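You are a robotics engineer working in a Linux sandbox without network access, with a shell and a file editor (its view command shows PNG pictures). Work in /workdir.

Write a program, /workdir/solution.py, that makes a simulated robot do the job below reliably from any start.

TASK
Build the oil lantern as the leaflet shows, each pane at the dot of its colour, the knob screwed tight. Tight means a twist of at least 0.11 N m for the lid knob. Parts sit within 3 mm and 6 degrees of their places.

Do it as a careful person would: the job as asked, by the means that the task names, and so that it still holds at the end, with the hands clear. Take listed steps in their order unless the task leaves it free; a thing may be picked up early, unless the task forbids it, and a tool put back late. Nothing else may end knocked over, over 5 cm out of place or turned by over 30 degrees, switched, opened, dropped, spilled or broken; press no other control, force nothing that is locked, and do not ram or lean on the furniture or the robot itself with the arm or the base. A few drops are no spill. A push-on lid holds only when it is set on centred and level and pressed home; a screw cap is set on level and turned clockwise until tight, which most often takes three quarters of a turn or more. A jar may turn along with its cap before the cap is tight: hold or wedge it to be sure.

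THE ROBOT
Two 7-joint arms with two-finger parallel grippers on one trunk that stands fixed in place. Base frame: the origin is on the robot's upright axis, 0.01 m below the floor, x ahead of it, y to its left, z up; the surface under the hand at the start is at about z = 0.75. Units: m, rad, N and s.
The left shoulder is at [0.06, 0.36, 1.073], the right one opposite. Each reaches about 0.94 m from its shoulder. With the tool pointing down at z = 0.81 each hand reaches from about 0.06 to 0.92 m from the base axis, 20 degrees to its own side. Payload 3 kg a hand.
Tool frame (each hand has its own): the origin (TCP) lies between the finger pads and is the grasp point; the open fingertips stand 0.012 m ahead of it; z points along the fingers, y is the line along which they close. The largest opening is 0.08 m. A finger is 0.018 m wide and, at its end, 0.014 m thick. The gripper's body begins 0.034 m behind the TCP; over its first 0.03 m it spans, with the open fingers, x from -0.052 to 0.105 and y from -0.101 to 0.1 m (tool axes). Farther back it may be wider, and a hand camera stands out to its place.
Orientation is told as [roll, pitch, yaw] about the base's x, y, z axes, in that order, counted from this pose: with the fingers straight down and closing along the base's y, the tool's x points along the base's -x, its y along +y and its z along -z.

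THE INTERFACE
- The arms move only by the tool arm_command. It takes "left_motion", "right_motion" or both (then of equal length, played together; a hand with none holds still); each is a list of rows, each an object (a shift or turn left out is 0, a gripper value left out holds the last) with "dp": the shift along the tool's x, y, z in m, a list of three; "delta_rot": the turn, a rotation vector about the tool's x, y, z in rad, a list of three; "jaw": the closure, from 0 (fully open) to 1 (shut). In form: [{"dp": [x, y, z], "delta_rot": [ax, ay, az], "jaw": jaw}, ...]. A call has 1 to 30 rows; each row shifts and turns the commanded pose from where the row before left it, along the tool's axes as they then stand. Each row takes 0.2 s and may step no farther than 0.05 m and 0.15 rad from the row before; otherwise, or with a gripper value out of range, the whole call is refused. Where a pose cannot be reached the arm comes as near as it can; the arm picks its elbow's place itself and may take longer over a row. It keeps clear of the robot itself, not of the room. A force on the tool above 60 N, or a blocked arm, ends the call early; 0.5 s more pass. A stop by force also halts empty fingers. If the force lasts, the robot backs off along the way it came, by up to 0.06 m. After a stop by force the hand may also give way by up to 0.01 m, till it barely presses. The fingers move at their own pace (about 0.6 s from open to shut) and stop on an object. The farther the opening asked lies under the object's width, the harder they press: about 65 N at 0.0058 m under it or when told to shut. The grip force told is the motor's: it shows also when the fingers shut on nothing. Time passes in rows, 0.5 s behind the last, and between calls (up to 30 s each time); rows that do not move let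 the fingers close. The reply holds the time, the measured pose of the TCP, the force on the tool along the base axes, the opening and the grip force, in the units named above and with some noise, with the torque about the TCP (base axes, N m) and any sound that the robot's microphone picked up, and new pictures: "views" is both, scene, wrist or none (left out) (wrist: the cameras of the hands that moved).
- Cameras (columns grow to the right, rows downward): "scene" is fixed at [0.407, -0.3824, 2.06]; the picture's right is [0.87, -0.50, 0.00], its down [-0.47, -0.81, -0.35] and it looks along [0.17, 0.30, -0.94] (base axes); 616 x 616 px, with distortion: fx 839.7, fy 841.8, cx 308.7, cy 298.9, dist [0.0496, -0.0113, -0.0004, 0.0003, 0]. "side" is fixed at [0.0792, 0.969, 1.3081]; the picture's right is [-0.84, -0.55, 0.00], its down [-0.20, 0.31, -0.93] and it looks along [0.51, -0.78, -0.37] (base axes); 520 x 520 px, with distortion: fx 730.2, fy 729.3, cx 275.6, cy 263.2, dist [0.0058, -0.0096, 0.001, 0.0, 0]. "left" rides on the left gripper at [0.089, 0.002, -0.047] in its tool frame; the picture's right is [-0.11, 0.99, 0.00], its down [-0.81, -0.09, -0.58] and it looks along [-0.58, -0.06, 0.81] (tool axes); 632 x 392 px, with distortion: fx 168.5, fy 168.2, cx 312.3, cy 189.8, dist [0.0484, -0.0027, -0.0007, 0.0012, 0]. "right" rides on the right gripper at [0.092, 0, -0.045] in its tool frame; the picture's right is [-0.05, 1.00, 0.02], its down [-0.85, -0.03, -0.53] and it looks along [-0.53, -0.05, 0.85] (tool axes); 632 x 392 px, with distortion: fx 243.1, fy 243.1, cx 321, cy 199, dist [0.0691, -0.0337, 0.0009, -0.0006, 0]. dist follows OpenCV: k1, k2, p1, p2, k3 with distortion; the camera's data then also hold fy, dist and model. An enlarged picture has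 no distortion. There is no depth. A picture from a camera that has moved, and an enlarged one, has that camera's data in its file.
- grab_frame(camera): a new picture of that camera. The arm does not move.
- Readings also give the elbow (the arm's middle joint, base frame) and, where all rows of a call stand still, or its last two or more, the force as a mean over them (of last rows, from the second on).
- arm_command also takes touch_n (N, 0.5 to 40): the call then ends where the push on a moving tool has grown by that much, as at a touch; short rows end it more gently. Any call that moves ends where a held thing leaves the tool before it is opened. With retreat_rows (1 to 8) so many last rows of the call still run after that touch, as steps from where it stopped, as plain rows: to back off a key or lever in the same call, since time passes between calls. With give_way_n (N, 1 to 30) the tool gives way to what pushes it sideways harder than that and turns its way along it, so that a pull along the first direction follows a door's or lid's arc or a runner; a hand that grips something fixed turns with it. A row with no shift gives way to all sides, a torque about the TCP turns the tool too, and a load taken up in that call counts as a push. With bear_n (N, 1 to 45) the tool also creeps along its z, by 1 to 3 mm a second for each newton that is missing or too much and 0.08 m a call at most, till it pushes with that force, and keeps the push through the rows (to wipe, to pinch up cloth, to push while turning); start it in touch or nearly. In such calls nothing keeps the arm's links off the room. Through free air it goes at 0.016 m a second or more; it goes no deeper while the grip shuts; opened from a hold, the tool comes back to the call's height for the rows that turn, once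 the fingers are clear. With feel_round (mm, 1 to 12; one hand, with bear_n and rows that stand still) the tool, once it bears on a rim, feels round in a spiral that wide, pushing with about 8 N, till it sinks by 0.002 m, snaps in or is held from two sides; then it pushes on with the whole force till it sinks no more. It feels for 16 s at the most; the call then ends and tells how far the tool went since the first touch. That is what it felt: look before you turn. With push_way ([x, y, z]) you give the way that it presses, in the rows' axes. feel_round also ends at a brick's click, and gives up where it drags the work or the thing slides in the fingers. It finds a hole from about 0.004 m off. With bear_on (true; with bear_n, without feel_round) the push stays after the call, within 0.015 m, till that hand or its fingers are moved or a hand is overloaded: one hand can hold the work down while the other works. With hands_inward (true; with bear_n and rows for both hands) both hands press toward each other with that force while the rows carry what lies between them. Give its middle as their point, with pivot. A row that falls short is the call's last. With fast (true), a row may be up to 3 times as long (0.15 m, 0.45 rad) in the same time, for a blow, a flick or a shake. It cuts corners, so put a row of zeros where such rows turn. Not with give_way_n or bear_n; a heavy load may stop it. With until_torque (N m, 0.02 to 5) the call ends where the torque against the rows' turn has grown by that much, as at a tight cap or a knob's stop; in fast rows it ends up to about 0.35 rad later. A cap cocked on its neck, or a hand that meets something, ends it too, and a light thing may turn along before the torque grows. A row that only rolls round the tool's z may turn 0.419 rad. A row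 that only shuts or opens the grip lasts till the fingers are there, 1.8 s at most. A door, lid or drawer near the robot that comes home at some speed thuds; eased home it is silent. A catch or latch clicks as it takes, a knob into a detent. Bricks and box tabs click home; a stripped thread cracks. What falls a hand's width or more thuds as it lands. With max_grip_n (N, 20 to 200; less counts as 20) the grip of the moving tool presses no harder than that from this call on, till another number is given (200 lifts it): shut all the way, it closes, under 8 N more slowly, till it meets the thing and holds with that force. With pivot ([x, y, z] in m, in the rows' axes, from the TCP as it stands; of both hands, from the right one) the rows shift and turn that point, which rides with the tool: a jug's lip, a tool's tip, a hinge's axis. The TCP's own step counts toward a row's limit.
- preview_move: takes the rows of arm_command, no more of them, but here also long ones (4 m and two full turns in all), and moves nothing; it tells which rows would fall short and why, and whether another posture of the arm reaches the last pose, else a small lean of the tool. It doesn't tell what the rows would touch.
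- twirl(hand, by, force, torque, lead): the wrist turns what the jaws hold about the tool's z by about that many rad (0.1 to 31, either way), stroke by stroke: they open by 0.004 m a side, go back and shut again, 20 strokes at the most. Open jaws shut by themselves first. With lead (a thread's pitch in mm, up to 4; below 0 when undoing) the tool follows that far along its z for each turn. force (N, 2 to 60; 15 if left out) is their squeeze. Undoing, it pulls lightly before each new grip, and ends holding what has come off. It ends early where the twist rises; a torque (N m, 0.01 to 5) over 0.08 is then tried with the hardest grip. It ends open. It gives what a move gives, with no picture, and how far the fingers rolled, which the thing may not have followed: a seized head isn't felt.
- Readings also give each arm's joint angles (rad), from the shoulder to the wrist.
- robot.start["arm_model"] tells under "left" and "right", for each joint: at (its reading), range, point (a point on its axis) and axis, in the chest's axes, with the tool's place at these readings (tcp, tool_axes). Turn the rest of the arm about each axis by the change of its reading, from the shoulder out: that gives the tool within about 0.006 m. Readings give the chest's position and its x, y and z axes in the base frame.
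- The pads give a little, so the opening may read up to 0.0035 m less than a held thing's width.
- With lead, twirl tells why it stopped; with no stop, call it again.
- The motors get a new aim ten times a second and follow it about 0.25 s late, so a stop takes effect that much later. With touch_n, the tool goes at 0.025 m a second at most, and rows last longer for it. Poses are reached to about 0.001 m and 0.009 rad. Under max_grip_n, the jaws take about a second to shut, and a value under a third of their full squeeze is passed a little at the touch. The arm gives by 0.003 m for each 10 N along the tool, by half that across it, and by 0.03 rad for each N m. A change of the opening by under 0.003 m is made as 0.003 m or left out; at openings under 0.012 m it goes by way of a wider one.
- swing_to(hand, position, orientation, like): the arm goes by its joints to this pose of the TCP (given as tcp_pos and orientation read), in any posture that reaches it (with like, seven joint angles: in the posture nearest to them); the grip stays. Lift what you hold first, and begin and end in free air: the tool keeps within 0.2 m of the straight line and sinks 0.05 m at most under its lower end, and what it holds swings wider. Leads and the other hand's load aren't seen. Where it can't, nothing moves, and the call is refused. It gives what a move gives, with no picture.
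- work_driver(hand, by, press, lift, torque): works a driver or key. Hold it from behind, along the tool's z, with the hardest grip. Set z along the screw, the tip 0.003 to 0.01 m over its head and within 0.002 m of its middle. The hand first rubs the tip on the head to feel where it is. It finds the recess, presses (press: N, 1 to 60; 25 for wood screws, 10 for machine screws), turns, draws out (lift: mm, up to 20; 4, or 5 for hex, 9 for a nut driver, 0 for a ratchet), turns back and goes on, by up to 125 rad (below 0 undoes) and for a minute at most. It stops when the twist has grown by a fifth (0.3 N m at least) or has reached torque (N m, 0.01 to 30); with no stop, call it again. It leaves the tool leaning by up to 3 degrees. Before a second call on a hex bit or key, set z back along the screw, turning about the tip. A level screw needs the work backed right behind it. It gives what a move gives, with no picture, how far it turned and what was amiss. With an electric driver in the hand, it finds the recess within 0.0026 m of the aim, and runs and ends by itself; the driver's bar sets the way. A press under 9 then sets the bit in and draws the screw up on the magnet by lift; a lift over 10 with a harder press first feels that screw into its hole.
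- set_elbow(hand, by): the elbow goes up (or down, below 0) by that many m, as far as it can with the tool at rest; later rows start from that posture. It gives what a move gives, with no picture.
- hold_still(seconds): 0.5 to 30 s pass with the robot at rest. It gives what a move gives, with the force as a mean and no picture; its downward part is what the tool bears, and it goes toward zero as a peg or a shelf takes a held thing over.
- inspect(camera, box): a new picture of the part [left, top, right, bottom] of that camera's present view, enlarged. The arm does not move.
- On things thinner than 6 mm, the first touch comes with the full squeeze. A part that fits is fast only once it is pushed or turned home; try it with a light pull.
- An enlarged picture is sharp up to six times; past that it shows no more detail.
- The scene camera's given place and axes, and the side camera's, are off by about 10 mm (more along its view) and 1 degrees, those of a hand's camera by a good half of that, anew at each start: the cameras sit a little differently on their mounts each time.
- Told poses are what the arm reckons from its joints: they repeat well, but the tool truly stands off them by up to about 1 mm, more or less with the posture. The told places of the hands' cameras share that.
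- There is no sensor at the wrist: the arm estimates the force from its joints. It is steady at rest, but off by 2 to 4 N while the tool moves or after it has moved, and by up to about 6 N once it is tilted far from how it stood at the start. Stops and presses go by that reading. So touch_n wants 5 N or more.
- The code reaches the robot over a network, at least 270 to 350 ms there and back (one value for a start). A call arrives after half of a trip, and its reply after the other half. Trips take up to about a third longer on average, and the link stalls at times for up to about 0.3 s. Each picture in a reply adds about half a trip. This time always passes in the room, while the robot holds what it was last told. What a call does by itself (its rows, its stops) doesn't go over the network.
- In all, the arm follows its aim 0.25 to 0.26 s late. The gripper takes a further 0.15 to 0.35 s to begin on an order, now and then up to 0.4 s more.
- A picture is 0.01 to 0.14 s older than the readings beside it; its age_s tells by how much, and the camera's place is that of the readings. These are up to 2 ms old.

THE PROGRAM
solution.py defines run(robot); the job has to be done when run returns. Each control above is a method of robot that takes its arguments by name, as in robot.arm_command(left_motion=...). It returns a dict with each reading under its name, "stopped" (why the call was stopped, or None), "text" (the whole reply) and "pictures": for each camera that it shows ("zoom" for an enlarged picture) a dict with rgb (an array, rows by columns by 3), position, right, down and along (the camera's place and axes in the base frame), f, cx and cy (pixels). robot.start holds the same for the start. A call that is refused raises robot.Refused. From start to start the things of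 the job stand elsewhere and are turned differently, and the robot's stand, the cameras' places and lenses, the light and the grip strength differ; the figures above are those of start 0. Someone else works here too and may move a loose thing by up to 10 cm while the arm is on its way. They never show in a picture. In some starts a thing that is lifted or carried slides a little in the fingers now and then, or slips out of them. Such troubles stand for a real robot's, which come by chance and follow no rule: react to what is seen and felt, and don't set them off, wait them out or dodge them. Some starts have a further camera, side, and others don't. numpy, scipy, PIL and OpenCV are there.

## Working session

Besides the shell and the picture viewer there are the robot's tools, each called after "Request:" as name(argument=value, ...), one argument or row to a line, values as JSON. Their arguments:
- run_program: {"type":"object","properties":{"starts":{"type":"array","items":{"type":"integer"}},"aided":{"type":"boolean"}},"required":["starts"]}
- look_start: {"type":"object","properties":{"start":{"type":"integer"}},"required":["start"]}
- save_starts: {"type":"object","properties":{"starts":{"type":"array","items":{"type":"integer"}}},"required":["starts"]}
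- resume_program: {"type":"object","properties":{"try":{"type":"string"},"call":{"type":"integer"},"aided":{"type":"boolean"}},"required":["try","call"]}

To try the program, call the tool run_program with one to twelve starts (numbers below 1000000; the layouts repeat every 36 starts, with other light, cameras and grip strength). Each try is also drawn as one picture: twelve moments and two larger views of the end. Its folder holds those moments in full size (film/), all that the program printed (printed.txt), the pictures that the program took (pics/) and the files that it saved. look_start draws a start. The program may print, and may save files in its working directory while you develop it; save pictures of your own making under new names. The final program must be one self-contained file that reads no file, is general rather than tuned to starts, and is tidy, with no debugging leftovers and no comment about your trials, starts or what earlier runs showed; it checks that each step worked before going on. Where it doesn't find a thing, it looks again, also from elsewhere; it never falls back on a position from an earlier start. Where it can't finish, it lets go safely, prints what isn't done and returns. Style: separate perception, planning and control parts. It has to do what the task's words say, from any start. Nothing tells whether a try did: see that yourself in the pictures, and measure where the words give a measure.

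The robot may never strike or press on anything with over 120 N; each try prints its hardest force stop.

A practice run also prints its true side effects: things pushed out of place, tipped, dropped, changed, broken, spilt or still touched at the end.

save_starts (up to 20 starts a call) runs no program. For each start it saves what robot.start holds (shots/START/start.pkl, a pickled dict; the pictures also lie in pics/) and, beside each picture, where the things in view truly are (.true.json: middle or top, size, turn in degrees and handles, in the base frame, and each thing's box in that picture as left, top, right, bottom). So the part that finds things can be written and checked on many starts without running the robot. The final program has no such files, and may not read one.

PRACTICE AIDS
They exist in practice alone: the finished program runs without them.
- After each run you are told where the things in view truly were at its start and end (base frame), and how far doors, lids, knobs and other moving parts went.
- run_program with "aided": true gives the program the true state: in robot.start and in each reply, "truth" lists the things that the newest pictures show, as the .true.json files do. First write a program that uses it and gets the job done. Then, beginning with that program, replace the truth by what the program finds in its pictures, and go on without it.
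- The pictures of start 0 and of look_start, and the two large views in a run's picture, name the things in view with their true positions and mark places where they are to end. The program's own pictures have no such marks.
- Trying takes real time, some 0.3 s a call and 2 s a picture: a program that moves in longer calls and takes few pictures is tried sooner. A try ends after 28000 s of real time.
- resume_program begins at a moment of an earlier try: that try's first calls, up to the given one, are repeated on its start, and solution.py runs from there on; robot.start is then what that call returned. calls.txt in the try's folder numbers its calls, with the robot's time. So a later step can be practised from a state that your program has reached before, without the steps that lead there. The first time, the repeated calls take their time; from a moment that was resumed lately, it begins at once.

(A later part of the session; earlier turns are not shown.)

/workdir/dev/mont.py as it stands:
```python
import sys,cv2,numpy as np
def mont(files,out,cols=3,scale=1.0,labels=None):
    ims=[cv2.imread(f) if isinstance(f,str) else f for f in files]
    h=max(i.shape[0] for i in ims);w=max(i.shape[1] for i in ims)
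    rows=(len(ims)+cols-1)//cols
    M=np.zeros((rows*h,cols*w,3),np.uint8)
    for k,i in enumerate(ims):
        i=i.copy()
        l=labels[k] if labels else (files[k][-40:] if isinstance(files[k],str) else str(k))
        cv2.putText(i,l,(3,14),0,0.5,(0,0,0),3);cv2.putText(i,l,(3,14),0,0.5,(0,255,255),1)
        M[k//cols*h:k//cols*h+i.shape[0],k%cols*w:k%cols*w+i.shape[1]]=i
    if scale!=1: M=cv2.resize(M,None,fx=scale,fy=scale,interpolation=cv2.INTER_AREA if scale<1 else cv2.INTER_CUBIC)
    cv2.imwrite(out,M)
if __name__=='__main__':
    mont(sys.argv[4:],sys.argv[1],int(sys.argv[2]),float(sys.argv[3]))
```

View /workdir/view/m1.png

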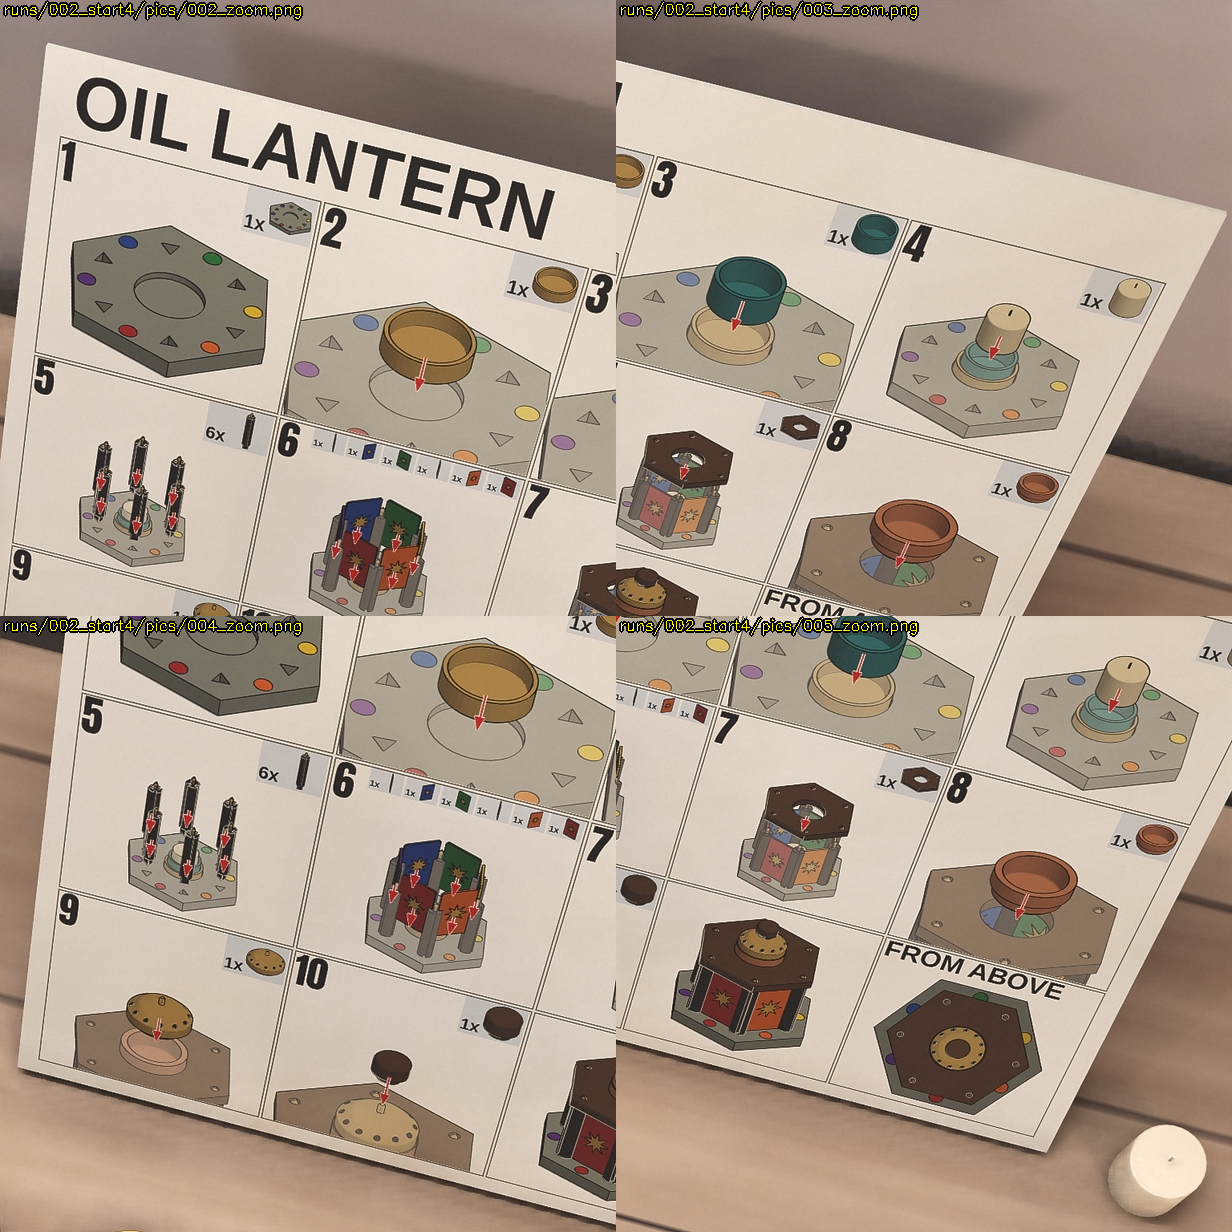

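View /workdir/view/m2.png

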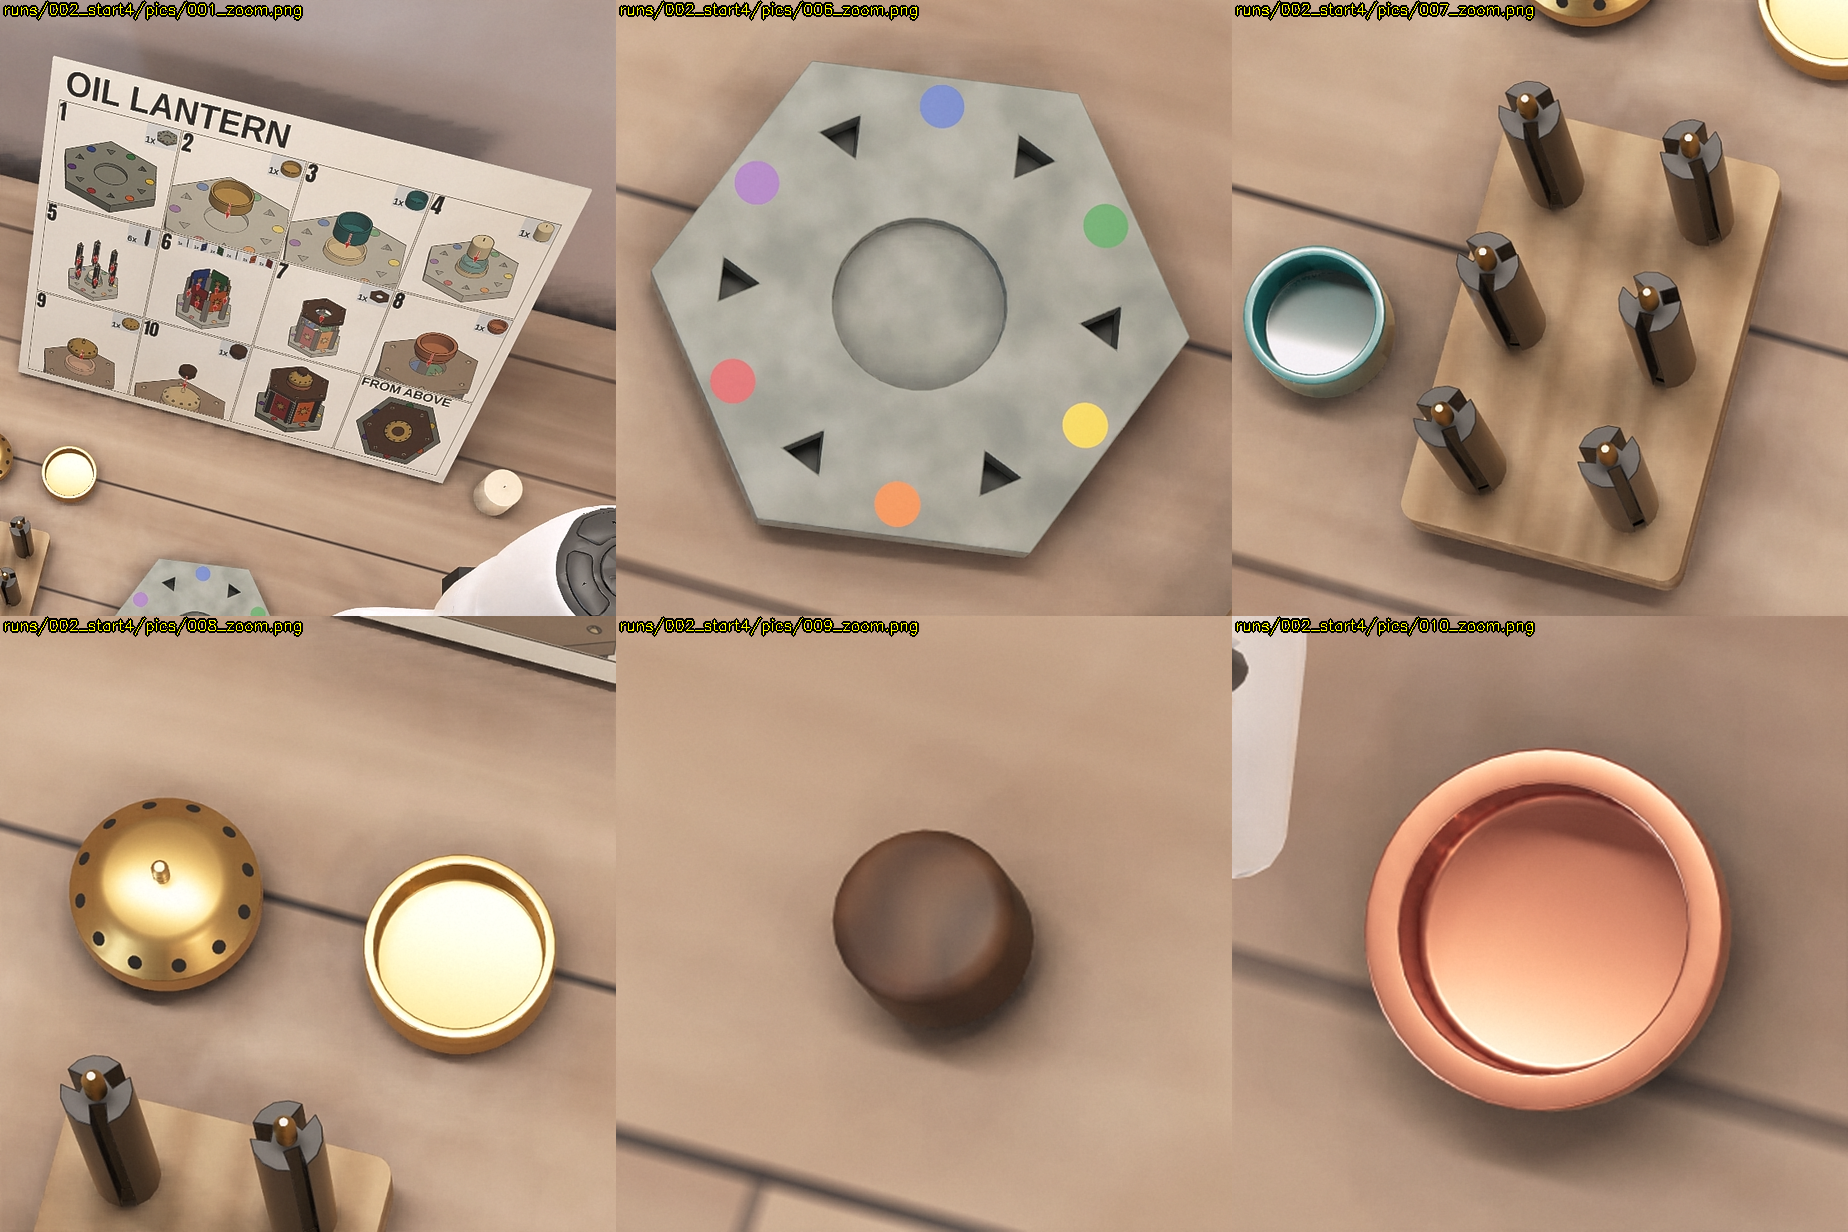

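```bash
cd /workdir; python3 - <<'E'
import pickle,json,numpy as np,glob
for s in range(20):
    T={}
    for f in glob.glob(f'shots/{s}/pics/*.true.json'):
        for t in json.load(open(f))['things']:
            T[(t['name'],tuple(t['centre']))]=t
    sz={}
    far=[]
    for (n,c),t in T.items():
        sz[n.split()[-1]]=t['size']
        dl=np.hypot(c[0]-.06,c[1]-.36);dr=np.hypot(c[0]-.06,c[1]+.36)
        if min(dl,dr)>0.76: far.append((n,c[:2],round(min(dl,dr),3),t['yaw']))
        if t['tilt']: print('TILT',t)
    tz=[t['foot_top_z'][0] for t in T.values() if 'dish' in t['name']]
    print(s,len(T),tz,sz)
    print('     far',[(a,b,float(c),d) for a,b,c,d in far])
E
pip list 2>/dev/null
```

```text
0 16 [0.75] {'post': [0.018, 0.018, 0.105], 'pane': [0.05, 0.003, 0.077], 'dish': [0.052, 0.052, 0.015], 'cup': [0.044, 0.044, 0.022], 'candle': [0.036, 0.036, 0.033], 'crown': [0.143, 0.124, 0.01]}
     far [('red pane', (0.917, -0.084), 0.9, -81.0), ('yellow pane', (0.784, -0.106), 0.767, 99.0), ('green pane', (0.851, -0.095), 0.834, 99.0), ('blue pane', (0.884, -0.089), 0.867, 99.0), ('purple pane', (0.817, -0.1), 0.8, -81.0), ('drip dish', (0.826, -0.271), 0.771, -64.0)]
1 16 [0.733] {'post': [0.019, 0.019, 0.107], 'pane': [0.051, 0.003, 0.079], 'dish': [0.054, 0.054, 0.015], 'cup': [0.045, 0.045, 0.023], 'candle': [0.037, 0.037, 0.034], 'crown': [0.146, 0.127, 0.011]}
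     far []
2 16 [0.741] {'post': [0.019, 0.019, 0.11], 'pane': [0.052, 0.003, 0.08], 'dish': [0.055, 0.055, 0.016], 'cup': [0.046, 0.046, 0.024], 'candle': [0.038, 0.038, 0.034], 'crown': [0.149, 0.129, 0.011]}
     far []
3 16 [0.735] {'post': [0.019, 0.019, 0.107], 'pane': [0.051, 0.003, 0.078], 'dish': [0.054, 0.054, 0.015], 'cup': [0.045, 0.045, 0.023], 'candle': [0.037, 0.037, 0.034], 'crown': [0.146, 0.126, 0.011]}
     far [('drip dish', (0.811, 0.166), 0.776, -125.0), ('candle cup', (0.805, -0.005), 0.825, -34.0), ('votive candle', (0.885, 0.28), 0.829, -49.0)]
4 16 [0.739] {'post': [0.018, 0.018, 0.105], 'pane': [0.049, 0.003, 0.077], 'dish': [0.052, 0.052, 0.015], 'cup': [0.044, 0.044, 0.022], 'candle': [0.036, 0.036, 0.033], 'crown': [0.142, 0.123, 0.01]}
     far [('drip dish', (0.801, 0.047), 0.804, -101.0)]
5 16 [0.731] {'post': [0.019, 0.019, 0.11], 'pane': [0.052, 0.003, 0.08], 'dish': [0.055, 0.055, 0.016], 'cup': [0.046, 0.046, 0.023], 'candle': [0.038, 0.038, 0.034], 'crown': [0.149, 0.129, 0.011]}
     far []
6 16 [0.746] {'post': [0.019, 0.019, 0.111], 'pane': [0.053, 0.003, 0.081], 'dish': [0.056, 0.056, 0.016], 'cup': [0.047, 0.047, 0.024], 'candle': [0.038, 0.038, 0.035], 'crown': [0.151, 0.131, 0.011]}
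     far [('drip dish', (0.866, 0.011), 0.878, 29.0)]
7 16 [0.742] {'post': [0.018, 0.018, 0.106], 'pane': [0.05, 0.003, 0.077], 'dish': [0.053, 0.053, 0.015], 'cup': [0.045, 0.045, 0.023], 'candle': [0.036, 0.036, 0.033], 'crown': [0.144, 0.124, 0.01]}
     far []
8 16 [0.733] {'post': [0.018, 0.018, 0.103], 'pane': [0.049, 0.003, 0.076], 'dish': [0.052, 0.052, 0.015], 'cup': [0.044, 0.044, 0.022], 'candle': [0.035, 0.035, 0.032], 'crown': [0.141, 0.122, 0.01]}
     far [('green pane', (0.779, 0.005), 0.802, -64.0), ('blue pane', (0.749, -0.01), 0.773, 116.0)]
9 16 [0.733] {'post': [0.018, 0.018, 0.105], 'pane': [0.05, 0.003, 0.077], 'dish': [0.053, 0.053, 0.015], 'cup': [0.044, 0.044, 0.023], 'candle': [0.036, 0.036, 0.033], 'crown': [0.143, 0.124, 0.01]}
     far []
10 16 [0.735] {'post': [0.019, 0.019, 0.112], 'pane': [0.053, 0.003, 0.082], 'dish': [0.056, 0.056, 0.016], 'cup': [0.047, 0.047, 0.024], 'candle': [0.038, 0.038, 0.035], 'crown': [0.152, 0.132, 0.011]}
     far []
11 16 [0.741] {'post': [0.019, 0.019, 0.109], 'pane': [0.051, 0.003, 0.079], 'dish': [0.054, 0.054, 0.016], 'cup': [0.046, 0.046, 0.023], 'candle': [0.037, 0.037, 0.034], 'crown': [0.148, 0.128, 0.011]}
     far []
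12 16 [0.732] {'post': [0.02, 0.02, 0.114], 'pane': [0.054, 0.003, 0.084], 'dish': [0.057, 0.057, 0.016], 'cup': [0.048, 0.048, 0.025], 'candle': [0.039, 0.039, 0.036], 'crown': [0.156, 0.135, 0.011]}
     far [('candle cup', (0.866, 0.304), 0.808, -21.0)]
13 16 [0.749] {'post': [0.019, 0.019, 0.11], 'pane': [0.052, 0.003, 0.081], 'dish': [0.055, 0.055, 0.016], 'cup': [0.047, 0.047, 0.024], 'candle': [0.038, 0.038, 0.034], 'crown': [0.15, 0.13, 0.011]}
     far []
14 16 [0.74] {'post': [0.018, 0.018, 0.105], 'pane': [0.05, 0.003, 0.077], 'dish': [0.052, 0.052, 0.015], 'cup': [0.044, 0.044, 0.022], 'candle': [0.036, 0.036, 0.033], 'crown': [0.143, 0.124, 0.01]}
     far [('drip dish', (0.822, -0.095), 0.807, 142.0), ('votive candle', (0.858, 0.113), 0.835, -70.0)]
15 16 [0.741] {'post': [0.018, 0.019, 0.107], 'pane': [0.05, 0.003, 0.078], 'dish': [0.053, 0.053, 0.015], 'cup': [0.045, 0.045, 0.023], 'candle': [0.037, 0.037, 0.033], 'crown': [0.145, 0.126, 0.01]}
     far [('green pane', (0.842, -0.118), 0.819, 79.0), ('purple pane', (0.809, -0.111), 0.789, 79.0)]
16 16 [0.747] {'post': [0.018, 0.019, 0.107], 'pane': [0.051, 0.003, 0.078], 'dish': [0.053, 0.053, 0.015], 'cup': [0.045, 0.045, 0.023], 'candle': [0.037, 0.037, 0.033], 'crown': [0.146, 0.126, 0.011]}
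     far [('grooved post', (0.793, 0.09), 0.781, 171.0), ('grooved post', (0.781, 0.042), 0.788, -76.0), ('drip dish', (0.809, -0.193), 0.767, 165.0), ('votive candle', (0.88, 0.169), 0.842, 19.0)]
17 16 [0.743] {'post': [0.018, 0.018, 0.103], 'pane': [0.049, 0.003, 0.076], 'dish': [0.052, 0.052, 0.015], 'cup': [0.044, 0.044, 0.022], 'candle': [0.035, 0.035, 0.032], 'crown': [0.141, 0.122, 0.01]}
     far [('yellow pane', (0.784, -0.109), 0.766, 115.0)]
18 16 [0.73] {'post': [0.018, 0.018, 0.104], 'pane': [0.049, 0.003, 0.076], 'dish': [0.052, 0.052, 0.015], 'cup': [0.044, 0.044, 0.022], 'candle': [0.036, 0.036, 0.033], 'crown': [0.142, 0.123, 0.01]}
     far [('blue pane', (0.821, -0.2), 0.778, 87.0), ('candle cup', (0.85, 0.063), 0.844, -117.0)]
19 16 [0.747] {'post': [0.02, 0.02, 0.113], 'pane': [0.054, 0.003, 0.083], 'dish': [0.057, 0.057, 0.016], 'cup': [0.048, 0.048, 0.024], 'candle': [0.039, 0.039, 0.035], 'crown': [0.154, 0.134, 0.011]}
     far [('orange pane', (0.818, -0.179), 0.779, -96.0), ('candle cup', (0.841, 0.255), 0.788, 93.0)]
```

Request:
save_starts(
  starts=[36,72,40],
)

```text
shots/36: start.pkl, pics/000_scene.true.json, pics/000_right.true.json, pics/000_left.true.json, pics/000_side.true.json
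shots/72: start.pkl, pics/000_scene.true.json, pics/000_right.true.json, pics/000_left.true.json, pics/000_side.true.json
shots/40: start.pkl, pics/000_scene.true.json, pics/000_right.true.json, pics/000_left.true.json, pics/000_side.true.json
```

```bash
cd /workdir; python3 dev/mont.py view/m1.png 3 1 shots/{0,36,72,4,40,19}/pics/000_scene.png; python3 - <<'E'
import pickle,json,numpy as np,glob
for s in (0,36,72,4,40):
    print(s,[(t['name'].split()[0][:3],t['centre'][:2],t['yaw']) for t in json.load(open(f'shots/{s}/pics/000_scene.true.json'))['things']], json.load(open(f'shots/{s}/pics/000_scene.true.json'))['things'][-1]['size'])
E
```

```text
0 [('gro', [0.596, 0.243], 159.0), ('gro', [0.597, 0.194], -118.0), ('gro', [0.643, 0.244], 6.0), ('gro', [0.644, 0.195], -63.0), ('gro', [0.69, 0.245], -175.0), ('gro', [0.691, 0.196], -135.0), ('red', [0.917, -0.084], -81.0), ('ora', [0.751, -0.111], 99.0), ('yel', [0.784, -0.106], 99.0), ('gre', [0.851, -0.095], 99.0), ('blu', [0.884, -0.089], 99.0), ('pur', [0.817, -0.1], -81.0), ('dri', [0.826, -0.271], -64.0), ('can', [0.767, 0.184], 99.0), ('vot', [0.732, 0.353], -106.0), ('lan', [0.7, -0.326], -17.0)] [0.143, 0.124, 0.01]
36 [('gro', [0.596, 0.243], 159.0), ('gro', [0.597, 0.194], -118.0), ('gro', [0.643, 0.244], 6.0), ('gro', [0.644, 0.195], -63.0), ('gro', [0.69, 0.245], -175.0), ('gro', [0.691, 0.196], -135.0), ('red', [0.917, -0.084], -81.0), ('ora', [0.751, -0.111], 99.0), ('yel', [0.784, -0.106], 99.0), ('gre', [0.851, -0.095], 99.0), ('blu', [0.884, -0.089], 99.0), ('pur', [0.817, -0.1], -81.0), ('dri', [0.826, -0.271], -64.0), ('can', [0.767, 0.184], 99.0), ('vot', [0.732, 0.353], -106.0), ('lan', [0.7, -0.326], -17.0)] [0.143, 0.124, 0.01]
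72 [('gro', [0.596, 0.243], 159.0), ('gro', [0.597, 0.194], -118.0), ('gro', [0.643, 0.244], 6.0), ('gro', [0.644, 0.195], -63.0), ('gro', [0.69, 0.245], -175.0), ('gro', [0.691, 0.196], -135.0), ('red', [0.917, -0.084], -81.0), ('ora', [0.751, -0.111], 99.0), ('yel', [0.784, -0.106], 99.0), ('gre', [0.851, -0.095], 99.0), ('blu', [0.884, -0.089], 99.0), ('pur', [0.817, -0.1], -81.0), ('dri', [0.826, -0.271], -64.0), ('can', [0.767, 0.184], 99.0), ('vot', [0.732, 0.353], -106.0), ('lan', [0.7, -0.326], -17.0)] [0.143, 0.124, 0.01]
4 [('gro', [0.64, 0.15], -158.0), ('gro', [0.63, 0.102], -31.0), ('gro', [0.686, 0.141], 62.0), ('gro', [0.676, 0.093], 169.0), ('gro', [0.732, 0.132], -171.0), ('gro', [0.722, 0.084], 84.0), ('red', [0.623, -0.267], -127.0), ('ora', [0.569, -0.227], -127.0), ('yel', [0.516, -0.187], 53.0), ('gre', [0.542, -0.207], -127.0), ('blu', [0.596, -0.247], -127.0), ('pur', [0.65, -0.287], 53.0), ('dri', [0.801, 0.047], -101.0), ('can', [0.685, 0.204], 24.0), ('vot', [0.8, -0.356], 47.0), ('lan', [0.497, -0.344], -115.0)] [0.142, 0.123, 0.01]
40 [('gro', [0.64, 0.15], -158.0), ('gro', [0.63, 0.102], -31.0), ('gro', [0.686, 0.141], 62.0), ('gro', [0.676, 0.093], 169.0), ('gro', [0.732, 0.132], -171.0), ('gro', [0.722, 0.084], 84.0), ('red', [0.623, -0.267], -127.0), ('ora', [0.569, -0.227], -127.0), ('yel', [0.516, -0.187], 53.0), ('gre', [0.542, -0.207], -127.0), ('blu', [0.596, -0.247], -127.0), ('pur', [0.65, -0.287], 53.0), ('dri', [0.801, 0.047], -101.0), ('can', [0.685, 0.204], 24.0), ('vot', [0.8, -0.356], 47.0), ('lan', [0.497, -0.344], -115.0)] [0.142, 0.123, 0.01]
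```

View /workdir/view/m1.png

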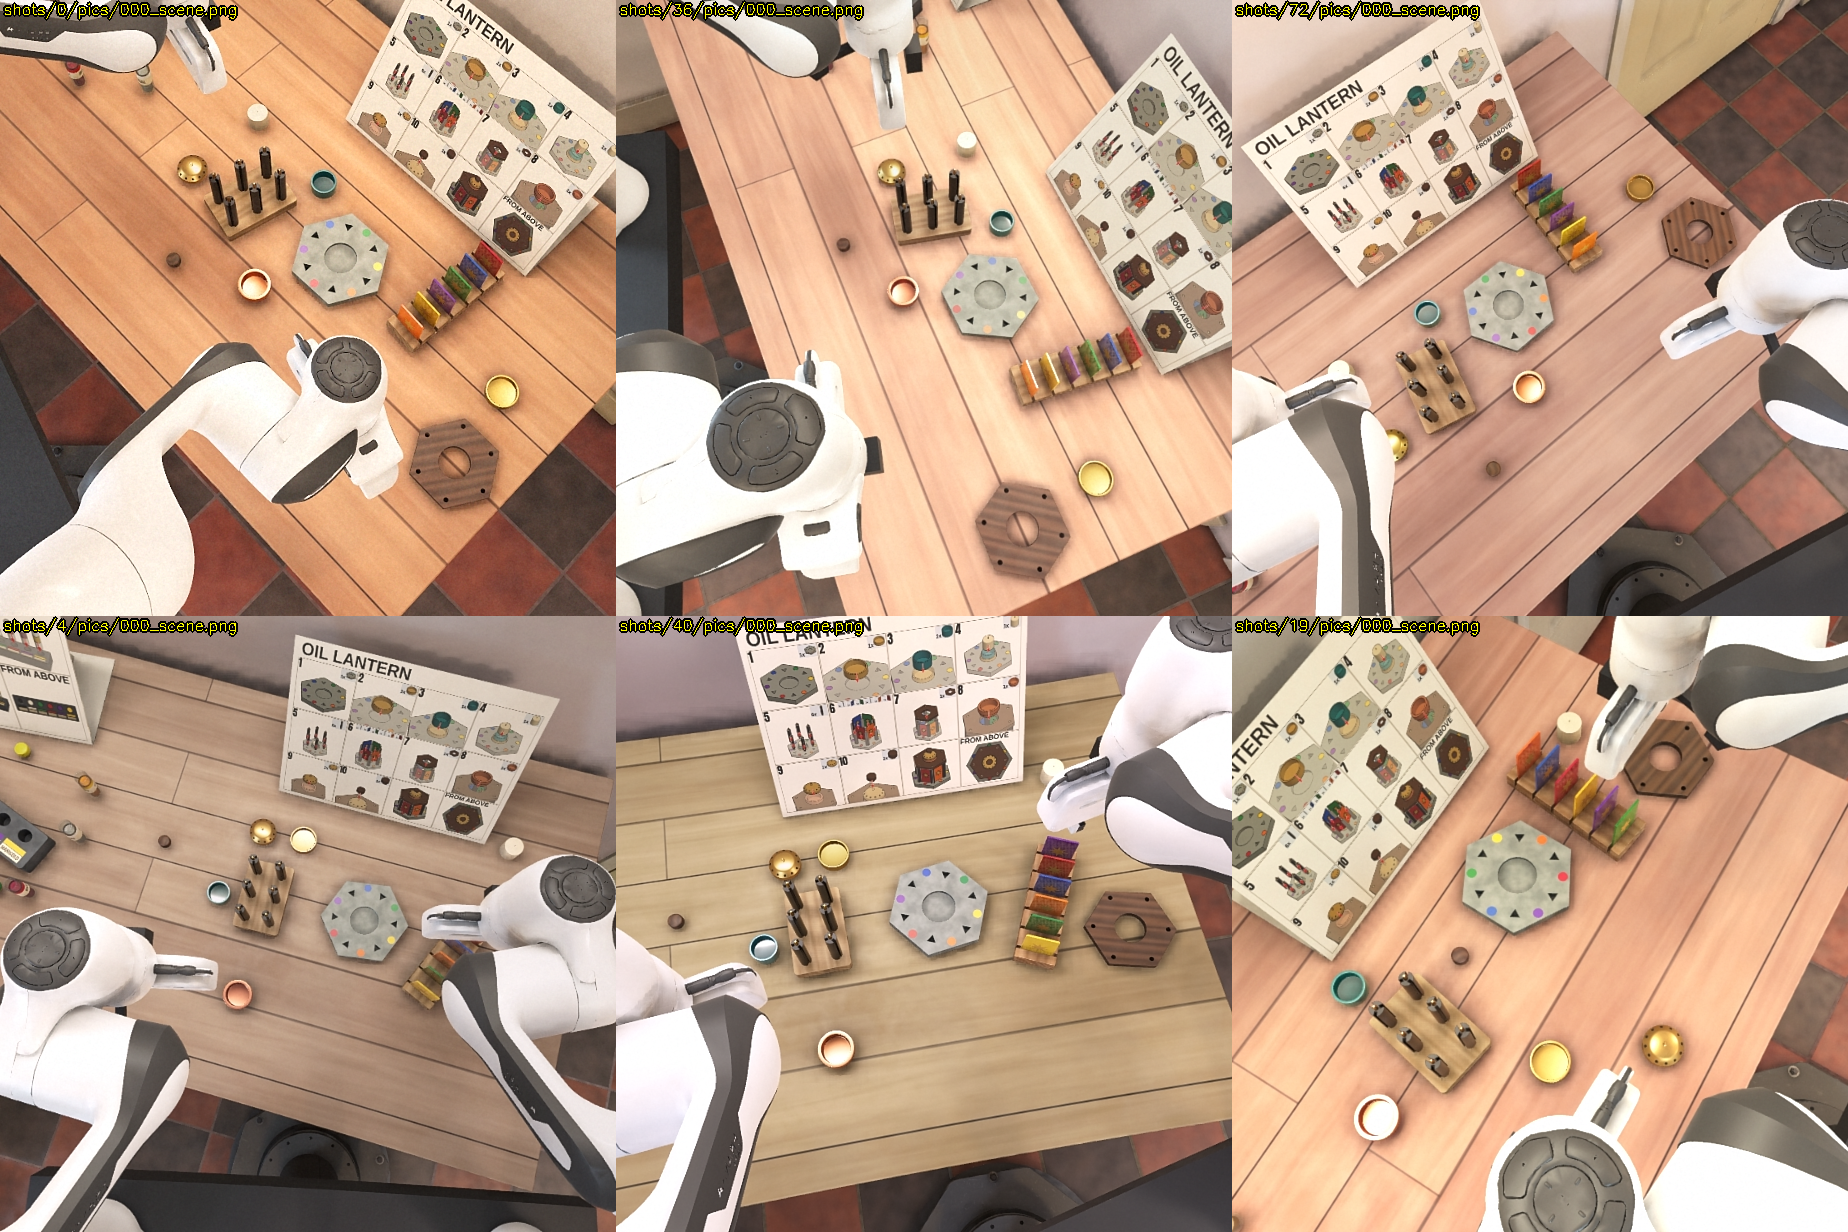

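```bash
cd /workdir; cat > dev/xl.py <<'E'
"""exploration helpers"""
import numpy as np, pickle, time, os, cv2
from scipy.spatial.transform import Rotation as Rot
D=np.diag([-1.,1,-1])
def Rrpy(r,p,y): return Rot.from_euler('xyz',[r,p,y]).as_matrix()@D
def Rz(a): return Rot.from_rotvec([0,0,a]).as_matrix()
def proj(p,X):
    X=np.atleast_2d(X)-p['position']
    x=X@p['right']/(X@p['along']);y=X@p['down']/(X@p['along'])
    if 'dist' in p:
        k1,k2,p1,p2,k3=p['dist'];r=x*x+y*y;g=1+k1*r+k2*r*r+k3*r**3
        x,y=x*g+2*p1*x*y+p2*(r+2*x*x),y*g+p1*(r+2*y*y)+2*p2*x*y
    return np.c_[p['f']*x+p['cx'],p.get('fy',p['f'])*y+p['cy']]
class X:
    def __init__(s,robot):
        s.r=robot;s.last=dict(robot.start);s.log=[('start',{},robot.start,'')];s.tag=''
    def call(s,name,**k):
        t=time.time()
        r=getattr(s.r,name)(**k)
        r['real']=time.time()-t
        s.log.append((name,k,r,s.tag))
        s.last.update(r)
        return r
    def save(s,name): pickle.dump(s.log,open(name,'wb'))
    def pose(s,h): return np.array(s.last[h+'_tcp_pos']),Rrpy(*s.last[h+'_orientation'])
    def rows(s,p0,R0,p1,R1,step=0.045,turn=0.14,jaw=None,n=None):
        rv=Rot.from_matrix(R0.T@R1).as_rotvec()
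        n=n or max(1,int(np.ceil(np.linalg.norm(p1-p0)/step)),int(np.ceil(np.linalg.norm(rv)/turn)))
        out=[];R=R0
        for i in range(n):
            row={'dp':(R.T@(p1-p0)/n).tolist(),'delta_rot':(rv/n).tolist()}
            if jaw is not None: row['jaw']=jaw
            out.append(row);R=R@Rot.from_rotvec(rv/n).as_matrix()
        return out
    def go(s,h,p,R=None,step=0.045,w=None,still=0,v=True,**k):
        p0,R0=s.pose(h);p=np.array(p,float)
        if R is None: R=R0
        rows=s.rows(p0,R0,p,R,step,jaw=None if w is None else 1-w/0.08)+[{}]*still
        for i in range(0,len(rows),30):
            r=s.call('arm_command',**{h+'_motion':rows[i:i+30]},**k)
        if v: s.show(h,p,R)
        return r
    def show(s,h,p=None,R=None):
        q,Q=s.pose(h);r=s.last
        e='' if p is None else f"err {np.round((q-p)*1e3,1)} {np.round(Rot.from_matrix(Q@R.T).as_rotvec()*1e3,0)}"
        extra=[l for l in r['text'].split('\n') if not l.startswith(('left_','right_','time_s','chest'))]
        print(len(s.log)-1,s.tag,f"t={r['time_s']} real={r['real']:.1f}",q,e,'F',r[h+'_ft_force'],'T',r[h+'_wrist_torque'],'w',r[h+'_width'],r[h+'_grasp_force'],r['stopped'],extra)
    def jaw(s,h,w,**k):
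        r=s.call('arm_command',**{h+'_motion':[{'jaw':1-w/0.08}]},**k);s.show(h);return r
    def frame(s,c): return s.call('grab_frame',camera=c)['pictures'][c]
    def zoom(s,c,pic,P,rad):
        P=np.array(P,float)
        pts=P+rad*np.array([[1,0,0],[-1,0,0],[0,1,0],[0,-1,0],[.7,.7,0],[-.7,.7,0],[.7,-.7,0],[-.7,-.7,0]])
        uv=proj(pic,pts);H,W=pic['rgb'].shape[:2]
        box=[int(max(0,uv[:,0].min())),int(max(0,uv[:,1].min())),int(min(W,uv[:,0].max()+1)),int(min(H,uv[:,1].max()+1))]
        return s.call('inspect',camera=c,box=box)['pictures']['zoom']
E
cat > solution.py <<'E'
import sys,os; sys.path.insert(0,'/workdir/dev')
from xl import *
def run(robot):
    print(os.getcwd(), os.listdir('.'))
    x=X(robot); h='right'
    B=np.array([0.66,-0.08,0.751])
    for p,o in [((0,0,.14),(0,0,0)),((0,0,.14),(0,0,1.5)),((0,0,.14),(0,0,3.0)),((0,0,.07),(0,0,1.5)),((0,0,.07),(0,0,0)),((0,0,.07),(0,0,-1.2)),((0.05,0,.12),(0,0.4,0))]:
        r=x.go(h,B+p,Rrpy(*o),views='wrist')
        pic=r['pictures'][h]
        print([(t['name'],t['centre'],t['size'],t['yaw']) for t in r['truth'] if not any(k in t['name'] for k in('post','pane','dish','candle','crown'))])
        x.zoom(h,pic,B,0.085); print(x.last['real'],x.last['text'])
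    p=B+(0,0,.1);R=Rrpy(0,0,0)
    for i in range(4): x.go(h,p,R)
    for d in (0.0003,0.0003,0.0003,-0.0003,-0.0003,-0.0003,0,0,0.001,-0.001,0,0):
        x.call('arm_command',right_motion=[{'dp':[0,d,0]}]);x.show(h,p,R)
    x.call('hold_still',seconds=2);x.show(h,p,R)
    print(x.last['text'])
    for d in (0.08,0.1,0.12,0.14,0.2):
        print(x.call('preview_move',right_motion=[{'dp':[-d,0,0.08]}])['text'])
    x.save('x1.pkl')
E
```

```text
(no output)
```

Request:
run_program(
  starts=[4],
  aided=true,
)

```text
start 4: the program ran to its end; ended at 43 s after 36 calls; force stops 0; side effects: none; picture: runs/004_start4/film.png
truly, at the start (base frame, m): grooved post middle [0.64, 0.15, 0.798], turned -158.0 degrees; grooved post middle [0.63, 0.102, 0.798], turned -31.0 degrees; grooved post middle [0.686, 0.141, 0.798], turned 62.0 degrees; grooved post middle [0.676, 0.093, 0.798], turned 169.0 degrees; grooved post middle [0.732, 0.132, 0.798], turned -171.0 degrees; grooved post middle [0.722, 0.084, 0.798], turned 84.0 degrees; red pane middle [0.623, -0.267, 0.783], turned -127.0 degrees; orange pane middle [0.569, -0.227, 0.783], turned -127.0 degrees; yellow pane middle [0.516, -0.187, 0.783], turned 53.0 degrees; green pane middle [0.542, -0.207, 0.783], turned -127.0 degrees; blue pane middle [0.596, -0.247, 0.783], turned -127.0 degrees; purple pane middle [0.65, -0.287, 0.783], turned 53.0 degrees; drip dish middle [0.801, 0.047, 0.746], turned -101.0 degrees; candle cup middle [0.685, 0.204, 0.75], turned 24.0 degrees; votive candle middle [0.8, -0.356, 0.755], turned 47.0 degrees; lantern crown middle [0.497, -0.344, 0.744], turned -115.0 degrees
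truly, at the end (base frame, m): grooved post middle [0.64, 0.15, 0.798], turned -158.0 degrees; grooved post middle [0.63, 0.102, 0.798], turned -31.0 degrees; grooved post middle [0.686, 0.141, 0.798], turned 62.0 degrees; grooved post middle [0.676, 0.093, 0.798], turned 169.0 degrees; grooved post middle [0.732, 0.132, 0.798], turned -171.0 degrees; grooved post middle [0.722, 0.084, 0.798], turned 84.0 degrees; red pane middle [0.623, -0.267, 0.783], turned -127.0 degrees; orange pane middle [0.569, -0.227, 0.783], turned -127.0 degrees; yellow pane middle [0.516, -0.187, 0.783], turned 53.0 degrees; green pane middle [0.542, -0.207, 0.783], turned -127.0 degrees; blue pane middle [0.596, -0.247, 0.783], turned -127.0 degrees; purple pane middle [0.65, -0.287, 0.783], turned 53.0 degrees; drip dish middle [0.801, 0.047, 0.746], turned -101.0 degrees; candle cup middle [0.685, 0.204, 0.75], turned 24.0 degrees; votive candle middle [0.8, -0.356, 0.755], turned 47.0 degrees; lantern crown middle [0.497, -0.344, 0.744], turned -115.0 degrees
 -1.8] T [0.17, 0.25, -0.03] w 0.0799 0.1 None ["right joints allow a turn about the tool's z of: [2.094, -4.538]"]
25  t=34.3 real=0.4 [ 0.6604 -0.0801  0.8511] err [ 0.4 -0.1  0.1] [0. 0. 7.] F [2.4, -0.3, -2.0] T [0.15, 0.25, -0.03] w 0.0799 0.0 None ["right joints allow a turn about the tool's z of: [2.094, -4.538]"]
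26  t=35.3 real=0.4 [ 0.6604 -0.0801  0.8512] err [ 0.4 -0.1  0.2] [0. 0. 7.] F [2.4, -0.4, -1.9] T [0.17, 0.24, -0.02] w 0.0799 0.0 None ["right joints allow a turn about the tool's z of: [2.094, -4.538]"]
27  t=36.2 real=0.4 [ 0.6603 -0.0792  0.8511] err [0.3 0.8 0.1] [0. 0. 7.] F [1.1, 0.6, 0.9] T [-0.01, 0.15, -0.06] w 0.0799 0.1 None ["right joints allow a turn about the tool's z of: [2.094, -4.538]"]
28  t=37.2 real=0.7 [ 0.6602 -0.08    0.8512] err [0.2 0.  0.2] [0. 0. 5.] F [-0.9, 1.7, 1.9] T [-0.15, -0.1, -0.02] w 0.0799 0.0 None ["right joints allow a turn about the tool's z of: [2.094, -4.538]"]
29  t=38.2 real=0.3 [ 0.6602 -0.08    0.8512] err [0.2 0.  0.2] [0. 0. 7.] F [-0.9, 1.7, 2.0] T [-0.15, -0.09, -0.02] w 0.0799 0.0 None ["right joints allow a turn about the tool's z of: [2.094, -4.538]"]
30  t=39.2 real=0.4 [ 0.6602 -0.08    0.8512] err [0.2 0.  0.2] [0. 0. 7.] F [-0.9, 1.6, 2.0] T [-0.14, -0.1, -0.02] w 0.0799 0.0 None ["right joints allow a turn about the tool's z of: [2.094, -4.538]"]
31  t=42.0 real=0.8 [ 0.6602 -0.08    0.8512] err [0.2 0.  0.2] [0. 0. 7.] F [-0.8, 1.7, 1.8] T [-0.15, -0.08, -0.01] w 0.0799 0.0 None []
time_s: 42.0
left_tcp_pos: [0.5018, 0.2345, 1.0558]
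left_orientation: [-0.002, 0.0, 0.0]
left_ft_force: [-0.2, 1.0, -1.4]
left_mean force: [-0.27, 1.04, -1.41]
left_wrist_torque: [-0.12, -0.06, 0.16]
left_width: 0.0799
left_grasp_force: 0.0
left_joint angles: [0.126, -0.25, 0.145, 2.384, 0.044, 1.004, 0.243]
left_elbow: [0.06, 0.348, 1.3991]
right_tcp_pos: [0.6602, -0.08, 0.8512]
right_orientation: [0.0, 0.0, 0.007]
right_ft_force: [-0.8, 1.7, 1.8]
right_mean force: [-0.87, 1.68, 1.9]
right_wrist_torque: [-0.15, -0.08, -0.01]
right_width: 0.0799
right_grasp_force: 0.0
right_joint angles: [0.393, 0.623, 0.047, 1.765, -0.04, 0.756, 0.456]
right_elbow: [0.291, -0.2601, 1.281]
chest position: [-0.0, -0.0, 1.073]
chest axes: [[1.0, 0.0, 0.0], [0.0, 1.0, 0.0], [0.0, 0.0, 1.0]]
every row is in reach
every row is in reach
every row is in reach
every row is in reach
right hand would fall short: row 1 (row 1: the arm is stretched; short by 0.051 m and 0.0 rad; no clear posture reaches the last pose from here)
```

```bash
cd /workdir; d=$(ls -d runs/* | tail -1); ls $d; cat $d/printed.txt
```

```text
calls.txt
film
film.png
pics
printed.txt
solution.py
x1.pkl
/workdir/runs/004_start4 ['.link', 'solution.py', 'printed.txt', 'pics']
1  t=1.7 real=1.1 [ 0.6601 -0.0805  0.8904] err [ 0.1 -0.5 -0.6] [-4.  3. -2.] F [0.5, -0.6, 2.0] T [0.1, 0.21, 0.04] w 0.0799 0.1 None ["right joints allow a turn about the tool's z of: [2.094, -4.538]"]
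[]
1.7658164501190186 2.51 times; it has an f, cx and cy of its own
3  t=5.2 real=1.5 [ 0.6595 -0.0794  0.8921] err [-0.5  0.6  1.1] [ 5. -2.  6.] F [2.1, 1.1, 2.6] T [0.05, 0.26, -0.03] w 0.0799 0.1 None ["right joints allow a turn about the tool's z of: [3.665, -3.142]"]
[]
0.566617488861084 2.48 times; it has an f, cx and cy of its own
5  t=8.8 real=1.5 [ 0.6605 -0.0809  0.891 ] err [ 0.5 -0.9  0. ] [ 2. -2. -7.] F [0.7, 2.4, -1.3] T [-0.22, 0.02, -0.1] w 0.0799 0.0 None ["right joints allow a turn about the tool's z of: [5.061, -1.571]"]
[]
0.42167067527770996 2.51 times; it has an f, cx and cy of its own
7  t=12.4 real=1.5 [ 0.6602 -0.0799  0.8205] err [ 0.2  0.1 -0.5] [2. 4. 3.] F [1.2, -0.3, -0.3] T [0.06, 0.01, -0.05] w 0.0799 0.0 None ["right joints allow a turn about the tool's z of: [3.665, -3.142]"]
[]
0.5828351974487305 1.89 times; it has an f, cx and cy of its own
9  t=16.0 real=1.5 [ 0.6596 -0.0804  0.82  ] err [-0.4 -0.4 -1. ] [-2.  3. -5.] F [1.0, 0.0, 1.1] T [-0.02, 0.04, 0.02] w 0.0799 0.0 None ["right joints allow a turn about the tool's z of: [2.094, -4.538]"]
[]
0.4471311569213867 1.89 times; it has an f, cx and cy of its own
11  t=19.1 real=1.4 [ 0.6602 -0.0794  0.8214] err [0.2 0.6 0.4] [-2. -3.  3.] F [2.3, 0.0, 0.2] T [0.03, 0.28, -0.01] w 0.0799 0.0 None ["right joints allow a turn about the tool's z of: [0.873, -5.76]"]
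[]
0.5685622692108154 2.04 times; it has an f, cx and cy of its own
13  t=22.4 real=1.5 [ 0.7104 -0.0799  0.8707] err [ 0.4  0.1 -0.3] [0. 0. 2.] F [-0.5, 0.0, 1.5] T [0.14, 0.03, 0.07] w 0.0799 0.1 None ["right joints allow a turn about the tool's z of: [1.745, -4.189]"]
[]
0.450425386428833 2.24 times; it has an f, cx and cy of its own
15  t=24.4 real=0.6 [ 0.6595 -0.0803  0.851 ] err [-0.5 -0.3  0. ] [-0. -3. -5.] F [1.4, -1.4, -0.1] T [0.16, 0.17, 0.0] w 0.0799 0.1 None ["right joints allow a turn about the tool's z of: [2.094, -4.538]"]
16  t=25.4 real=0.6 [ 0.6594 -0.0803  0.8511] err [-0.6 -0.3  0.1] [ 0.  0. -1.] F [1.5, 0.2, -1.0] T [0.0, 0.1, -0.08] w 0.0799 0.0 None ["right joints allow a turn about the tool's z of: [2.094, -4.538]"]
17  t=26.4 real=0.4 [ 0.6603 -0.0792  0.851 ] err [0.3 0.8 0. ] [ 0.  0. -1.] F [1.3, 0.5, -1.0] T [0.01, 0.05, -0.04] w 0.0799 0.0 None ["right joints allow a turn about the tool's z of: [2.094, -4.538]"]
18  t=27.4 real=0.4 [ 0.6605 -0.0802  0.8511] err [ 0.5 -0.2  0.1] [0. 0. 7.] F [0.3, 0.0, -0.9] T [0.11, 0.05, 0.01] w 0.0799 0.1 None ["right joints allow a turn about the tool's z of: [2.094, -4.538]"]
19  t=28.4 real=0.4 [ 0.6605 -0.0802  0.8511] err [ 0.5 -0.2  0.1] [0. 0. 7.] F [0.3, 0.0, -0.8] T [0.12, 0.05, 0.01] w 0.0799 0.1 None ["right joints allow a turn about the tool's z of: [2.094, -4.538]"]
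20  t=29.4 real=0.4 [ 0.6605 -0.0791  0.8514] err [0.5 0.9 0.4] [0. 0. 6.] F [0.9, 0.3, 0.4] T [0.09, 0.12, 0.02] w 0.0799 0.2 None ["right joints allow a turn about the tool's z of: [2.094, -4.538]"]
21  t=30.4 real=0.4 [ 0.6604 -0.0791  0.8512] err [0.4 0.9 0.2] [0. 0. 7.] F [0.7, 0.4, -0.2] T [0.08, 0.1, 0.03] w 0.0799 0.1 None ["right joints allow a turn about the tool's z of: [2.094, -4.538]"]
22  t=31.3 real=0.6 [ 0.6604 -0.0791  0.8512] err [0.4 0.9 0.2] [0. 0. 7.] F [0.8, 0.4, -0.1] T [0.08, 0.11, 0.03] w 0.0799 0.0 None ["right joints allow a turn about the tool's z of: [2.094, -4.538]"]
23  t=32.3 real=0.4 [ 0.6604 -0.0801  0.8511] err [ 0.4 -0.1  0.1] [0. 0. 5.] F [2.3, -0.4, -1.8] T [0.15, 0.24, -0.03] w 0.0799 0.0 None ["right joints allow a turn about the tool's z of: [2.094, -4.538]"]
24  t=33.3 real=0.3 [ 0.6604 -0.0801  0.8512] err [ 0.4 -0.1  0.2] [0. 0. 7.] F [2.4, -0.5, -1.8] T [0.17, 0.25, -0.03] w 0.0799 0.1 None ["right joints allow a turn about the tool's z of: [2.094, -4.538]"]
25  t=34.3 real=0.4 [ 0.6604 -0.0801  0.8511] err [ 0.4 -0.1  0.1] [0. 0. 7.] F [2.4, -0.3, -2.0] T [0.15, 0.25, -0.03] w 0.0799 0.0 None ["right joints allow a turn about the tool's z of: [2.094, -4.538]"]
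26  t=35.3 real=0.4 [ 0.6604 -0.0801  0.8512] err [ 0.4 -0.1  0.2] [0. 0. 7.] F [2.4, -0.4, -1.9] T [0.17, 0.24, -0.02] w 0.0799 0.0 None ["right joints allow a turn about the tool's z of: [2.094, -4.538]"]
27  t=36.2 real=0.4 [ 0.6603 -0.0792  0.8511] err [0.3 0.8 0.1] [0. 0. 7.] F [1.1, 0.6, 0.9] T [-0.01, 0.15, -0.06] w 0.0799 0.1 None ["right joints allow a turn about the tool's z of: [2.094, -4.538]"]
28  t=37.2 real=0.7 [ 0.6602 -0.08    0.8512] err [0.2 0.  0.2] [0. 0. 5.] F [-0.9, 1.7, 1.9] T [-0.15, -0.1, -0.02] w 0.0799 0.0 None ["right joints allow a turn about the tool's z of: [2.094, -4.538]"]
29  t=38.2 real=0.3 [ 0.6602 -0.08    0.8512] err [0.2 0.  0.2] [0. 0. 7.] F [-0.9, 1.7, 2.0] T [-0.15, -0.09, -0.02] w 0.0799 0.0 None ["right joints allow a turn about the tool's z of: [2.094, -4.538]"]
30  t=39.2 real=0.4 [ 0.6602 -0.08    0.8512] err [0.2 0.  0.2] [0. 0. 7.] F [-0.9, 1.6, 2.0] T [-0.14, -0.1, -0.02] w 0.0799 0.0 None ["right joints allow a turn about the tool's z of: [2.094, -4.538]"]
31  t=42.0 real=0.8 [ 0.6602 -0.08    0.8512] err [0.2 0.  0.2] [0. 0. 7.] F [-0.8, 1.7, 1.8] T [-0.15, -0.08, -0.01] w 0.0799 0.0 None []
time_s: 42.0
left_tcp_pos: [0.5018, 0.2345, 1.0558]
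left_orientation: [-0.002, 0.0, 0.0]
left_ft_force: [-0.2, 1.0, -1.4]
left_mean force: [-0.27, 1.04, -1.41]
left_wrist_torque: [-0.12, -0.06, 0.16]
left_width: 0.0799
left_grasp_force: 0.0
left_joint angles: [0.126, -0.25, 0.145, 2.384, 0.044, 1.004, 0.243]
left_elbow: [0.06, 0.348, 1.3991]
right_tcp_pos: [0.6602, -0.08, 0.8512]
right_orientation: [0.0, 0.0, 0.007]
right_ft_force: [-0.8, 1.7, 1.8]
right_mean force: [-0.87, 1.68, 1.9]
right_wrist_torque: [-0.15, -0.08, -0.01]
right_width: 0.0799
right_grasp_force: 0.0
right_joint angles: [0.393, 0.623, 0.047, 1.765, -0.04, 0.756, 0.456]
right_elbow: [0.291, -0.2601, 1.281]
chest position: [-0.0, -0.0, 1.073]
chest axes: [[1.0, 0.0, 0.0], [0.0, 1.0, 0.0], [0.0, 0.0, 1.0]]
every row is in reach
every row is in reach
every row is in reach
every row is in reach
right hand would fall short: row 1 (row 1: the arm is stretched; short by 0.051 m and 0.0 rad; no clear posture reaches the last pose from here)
```

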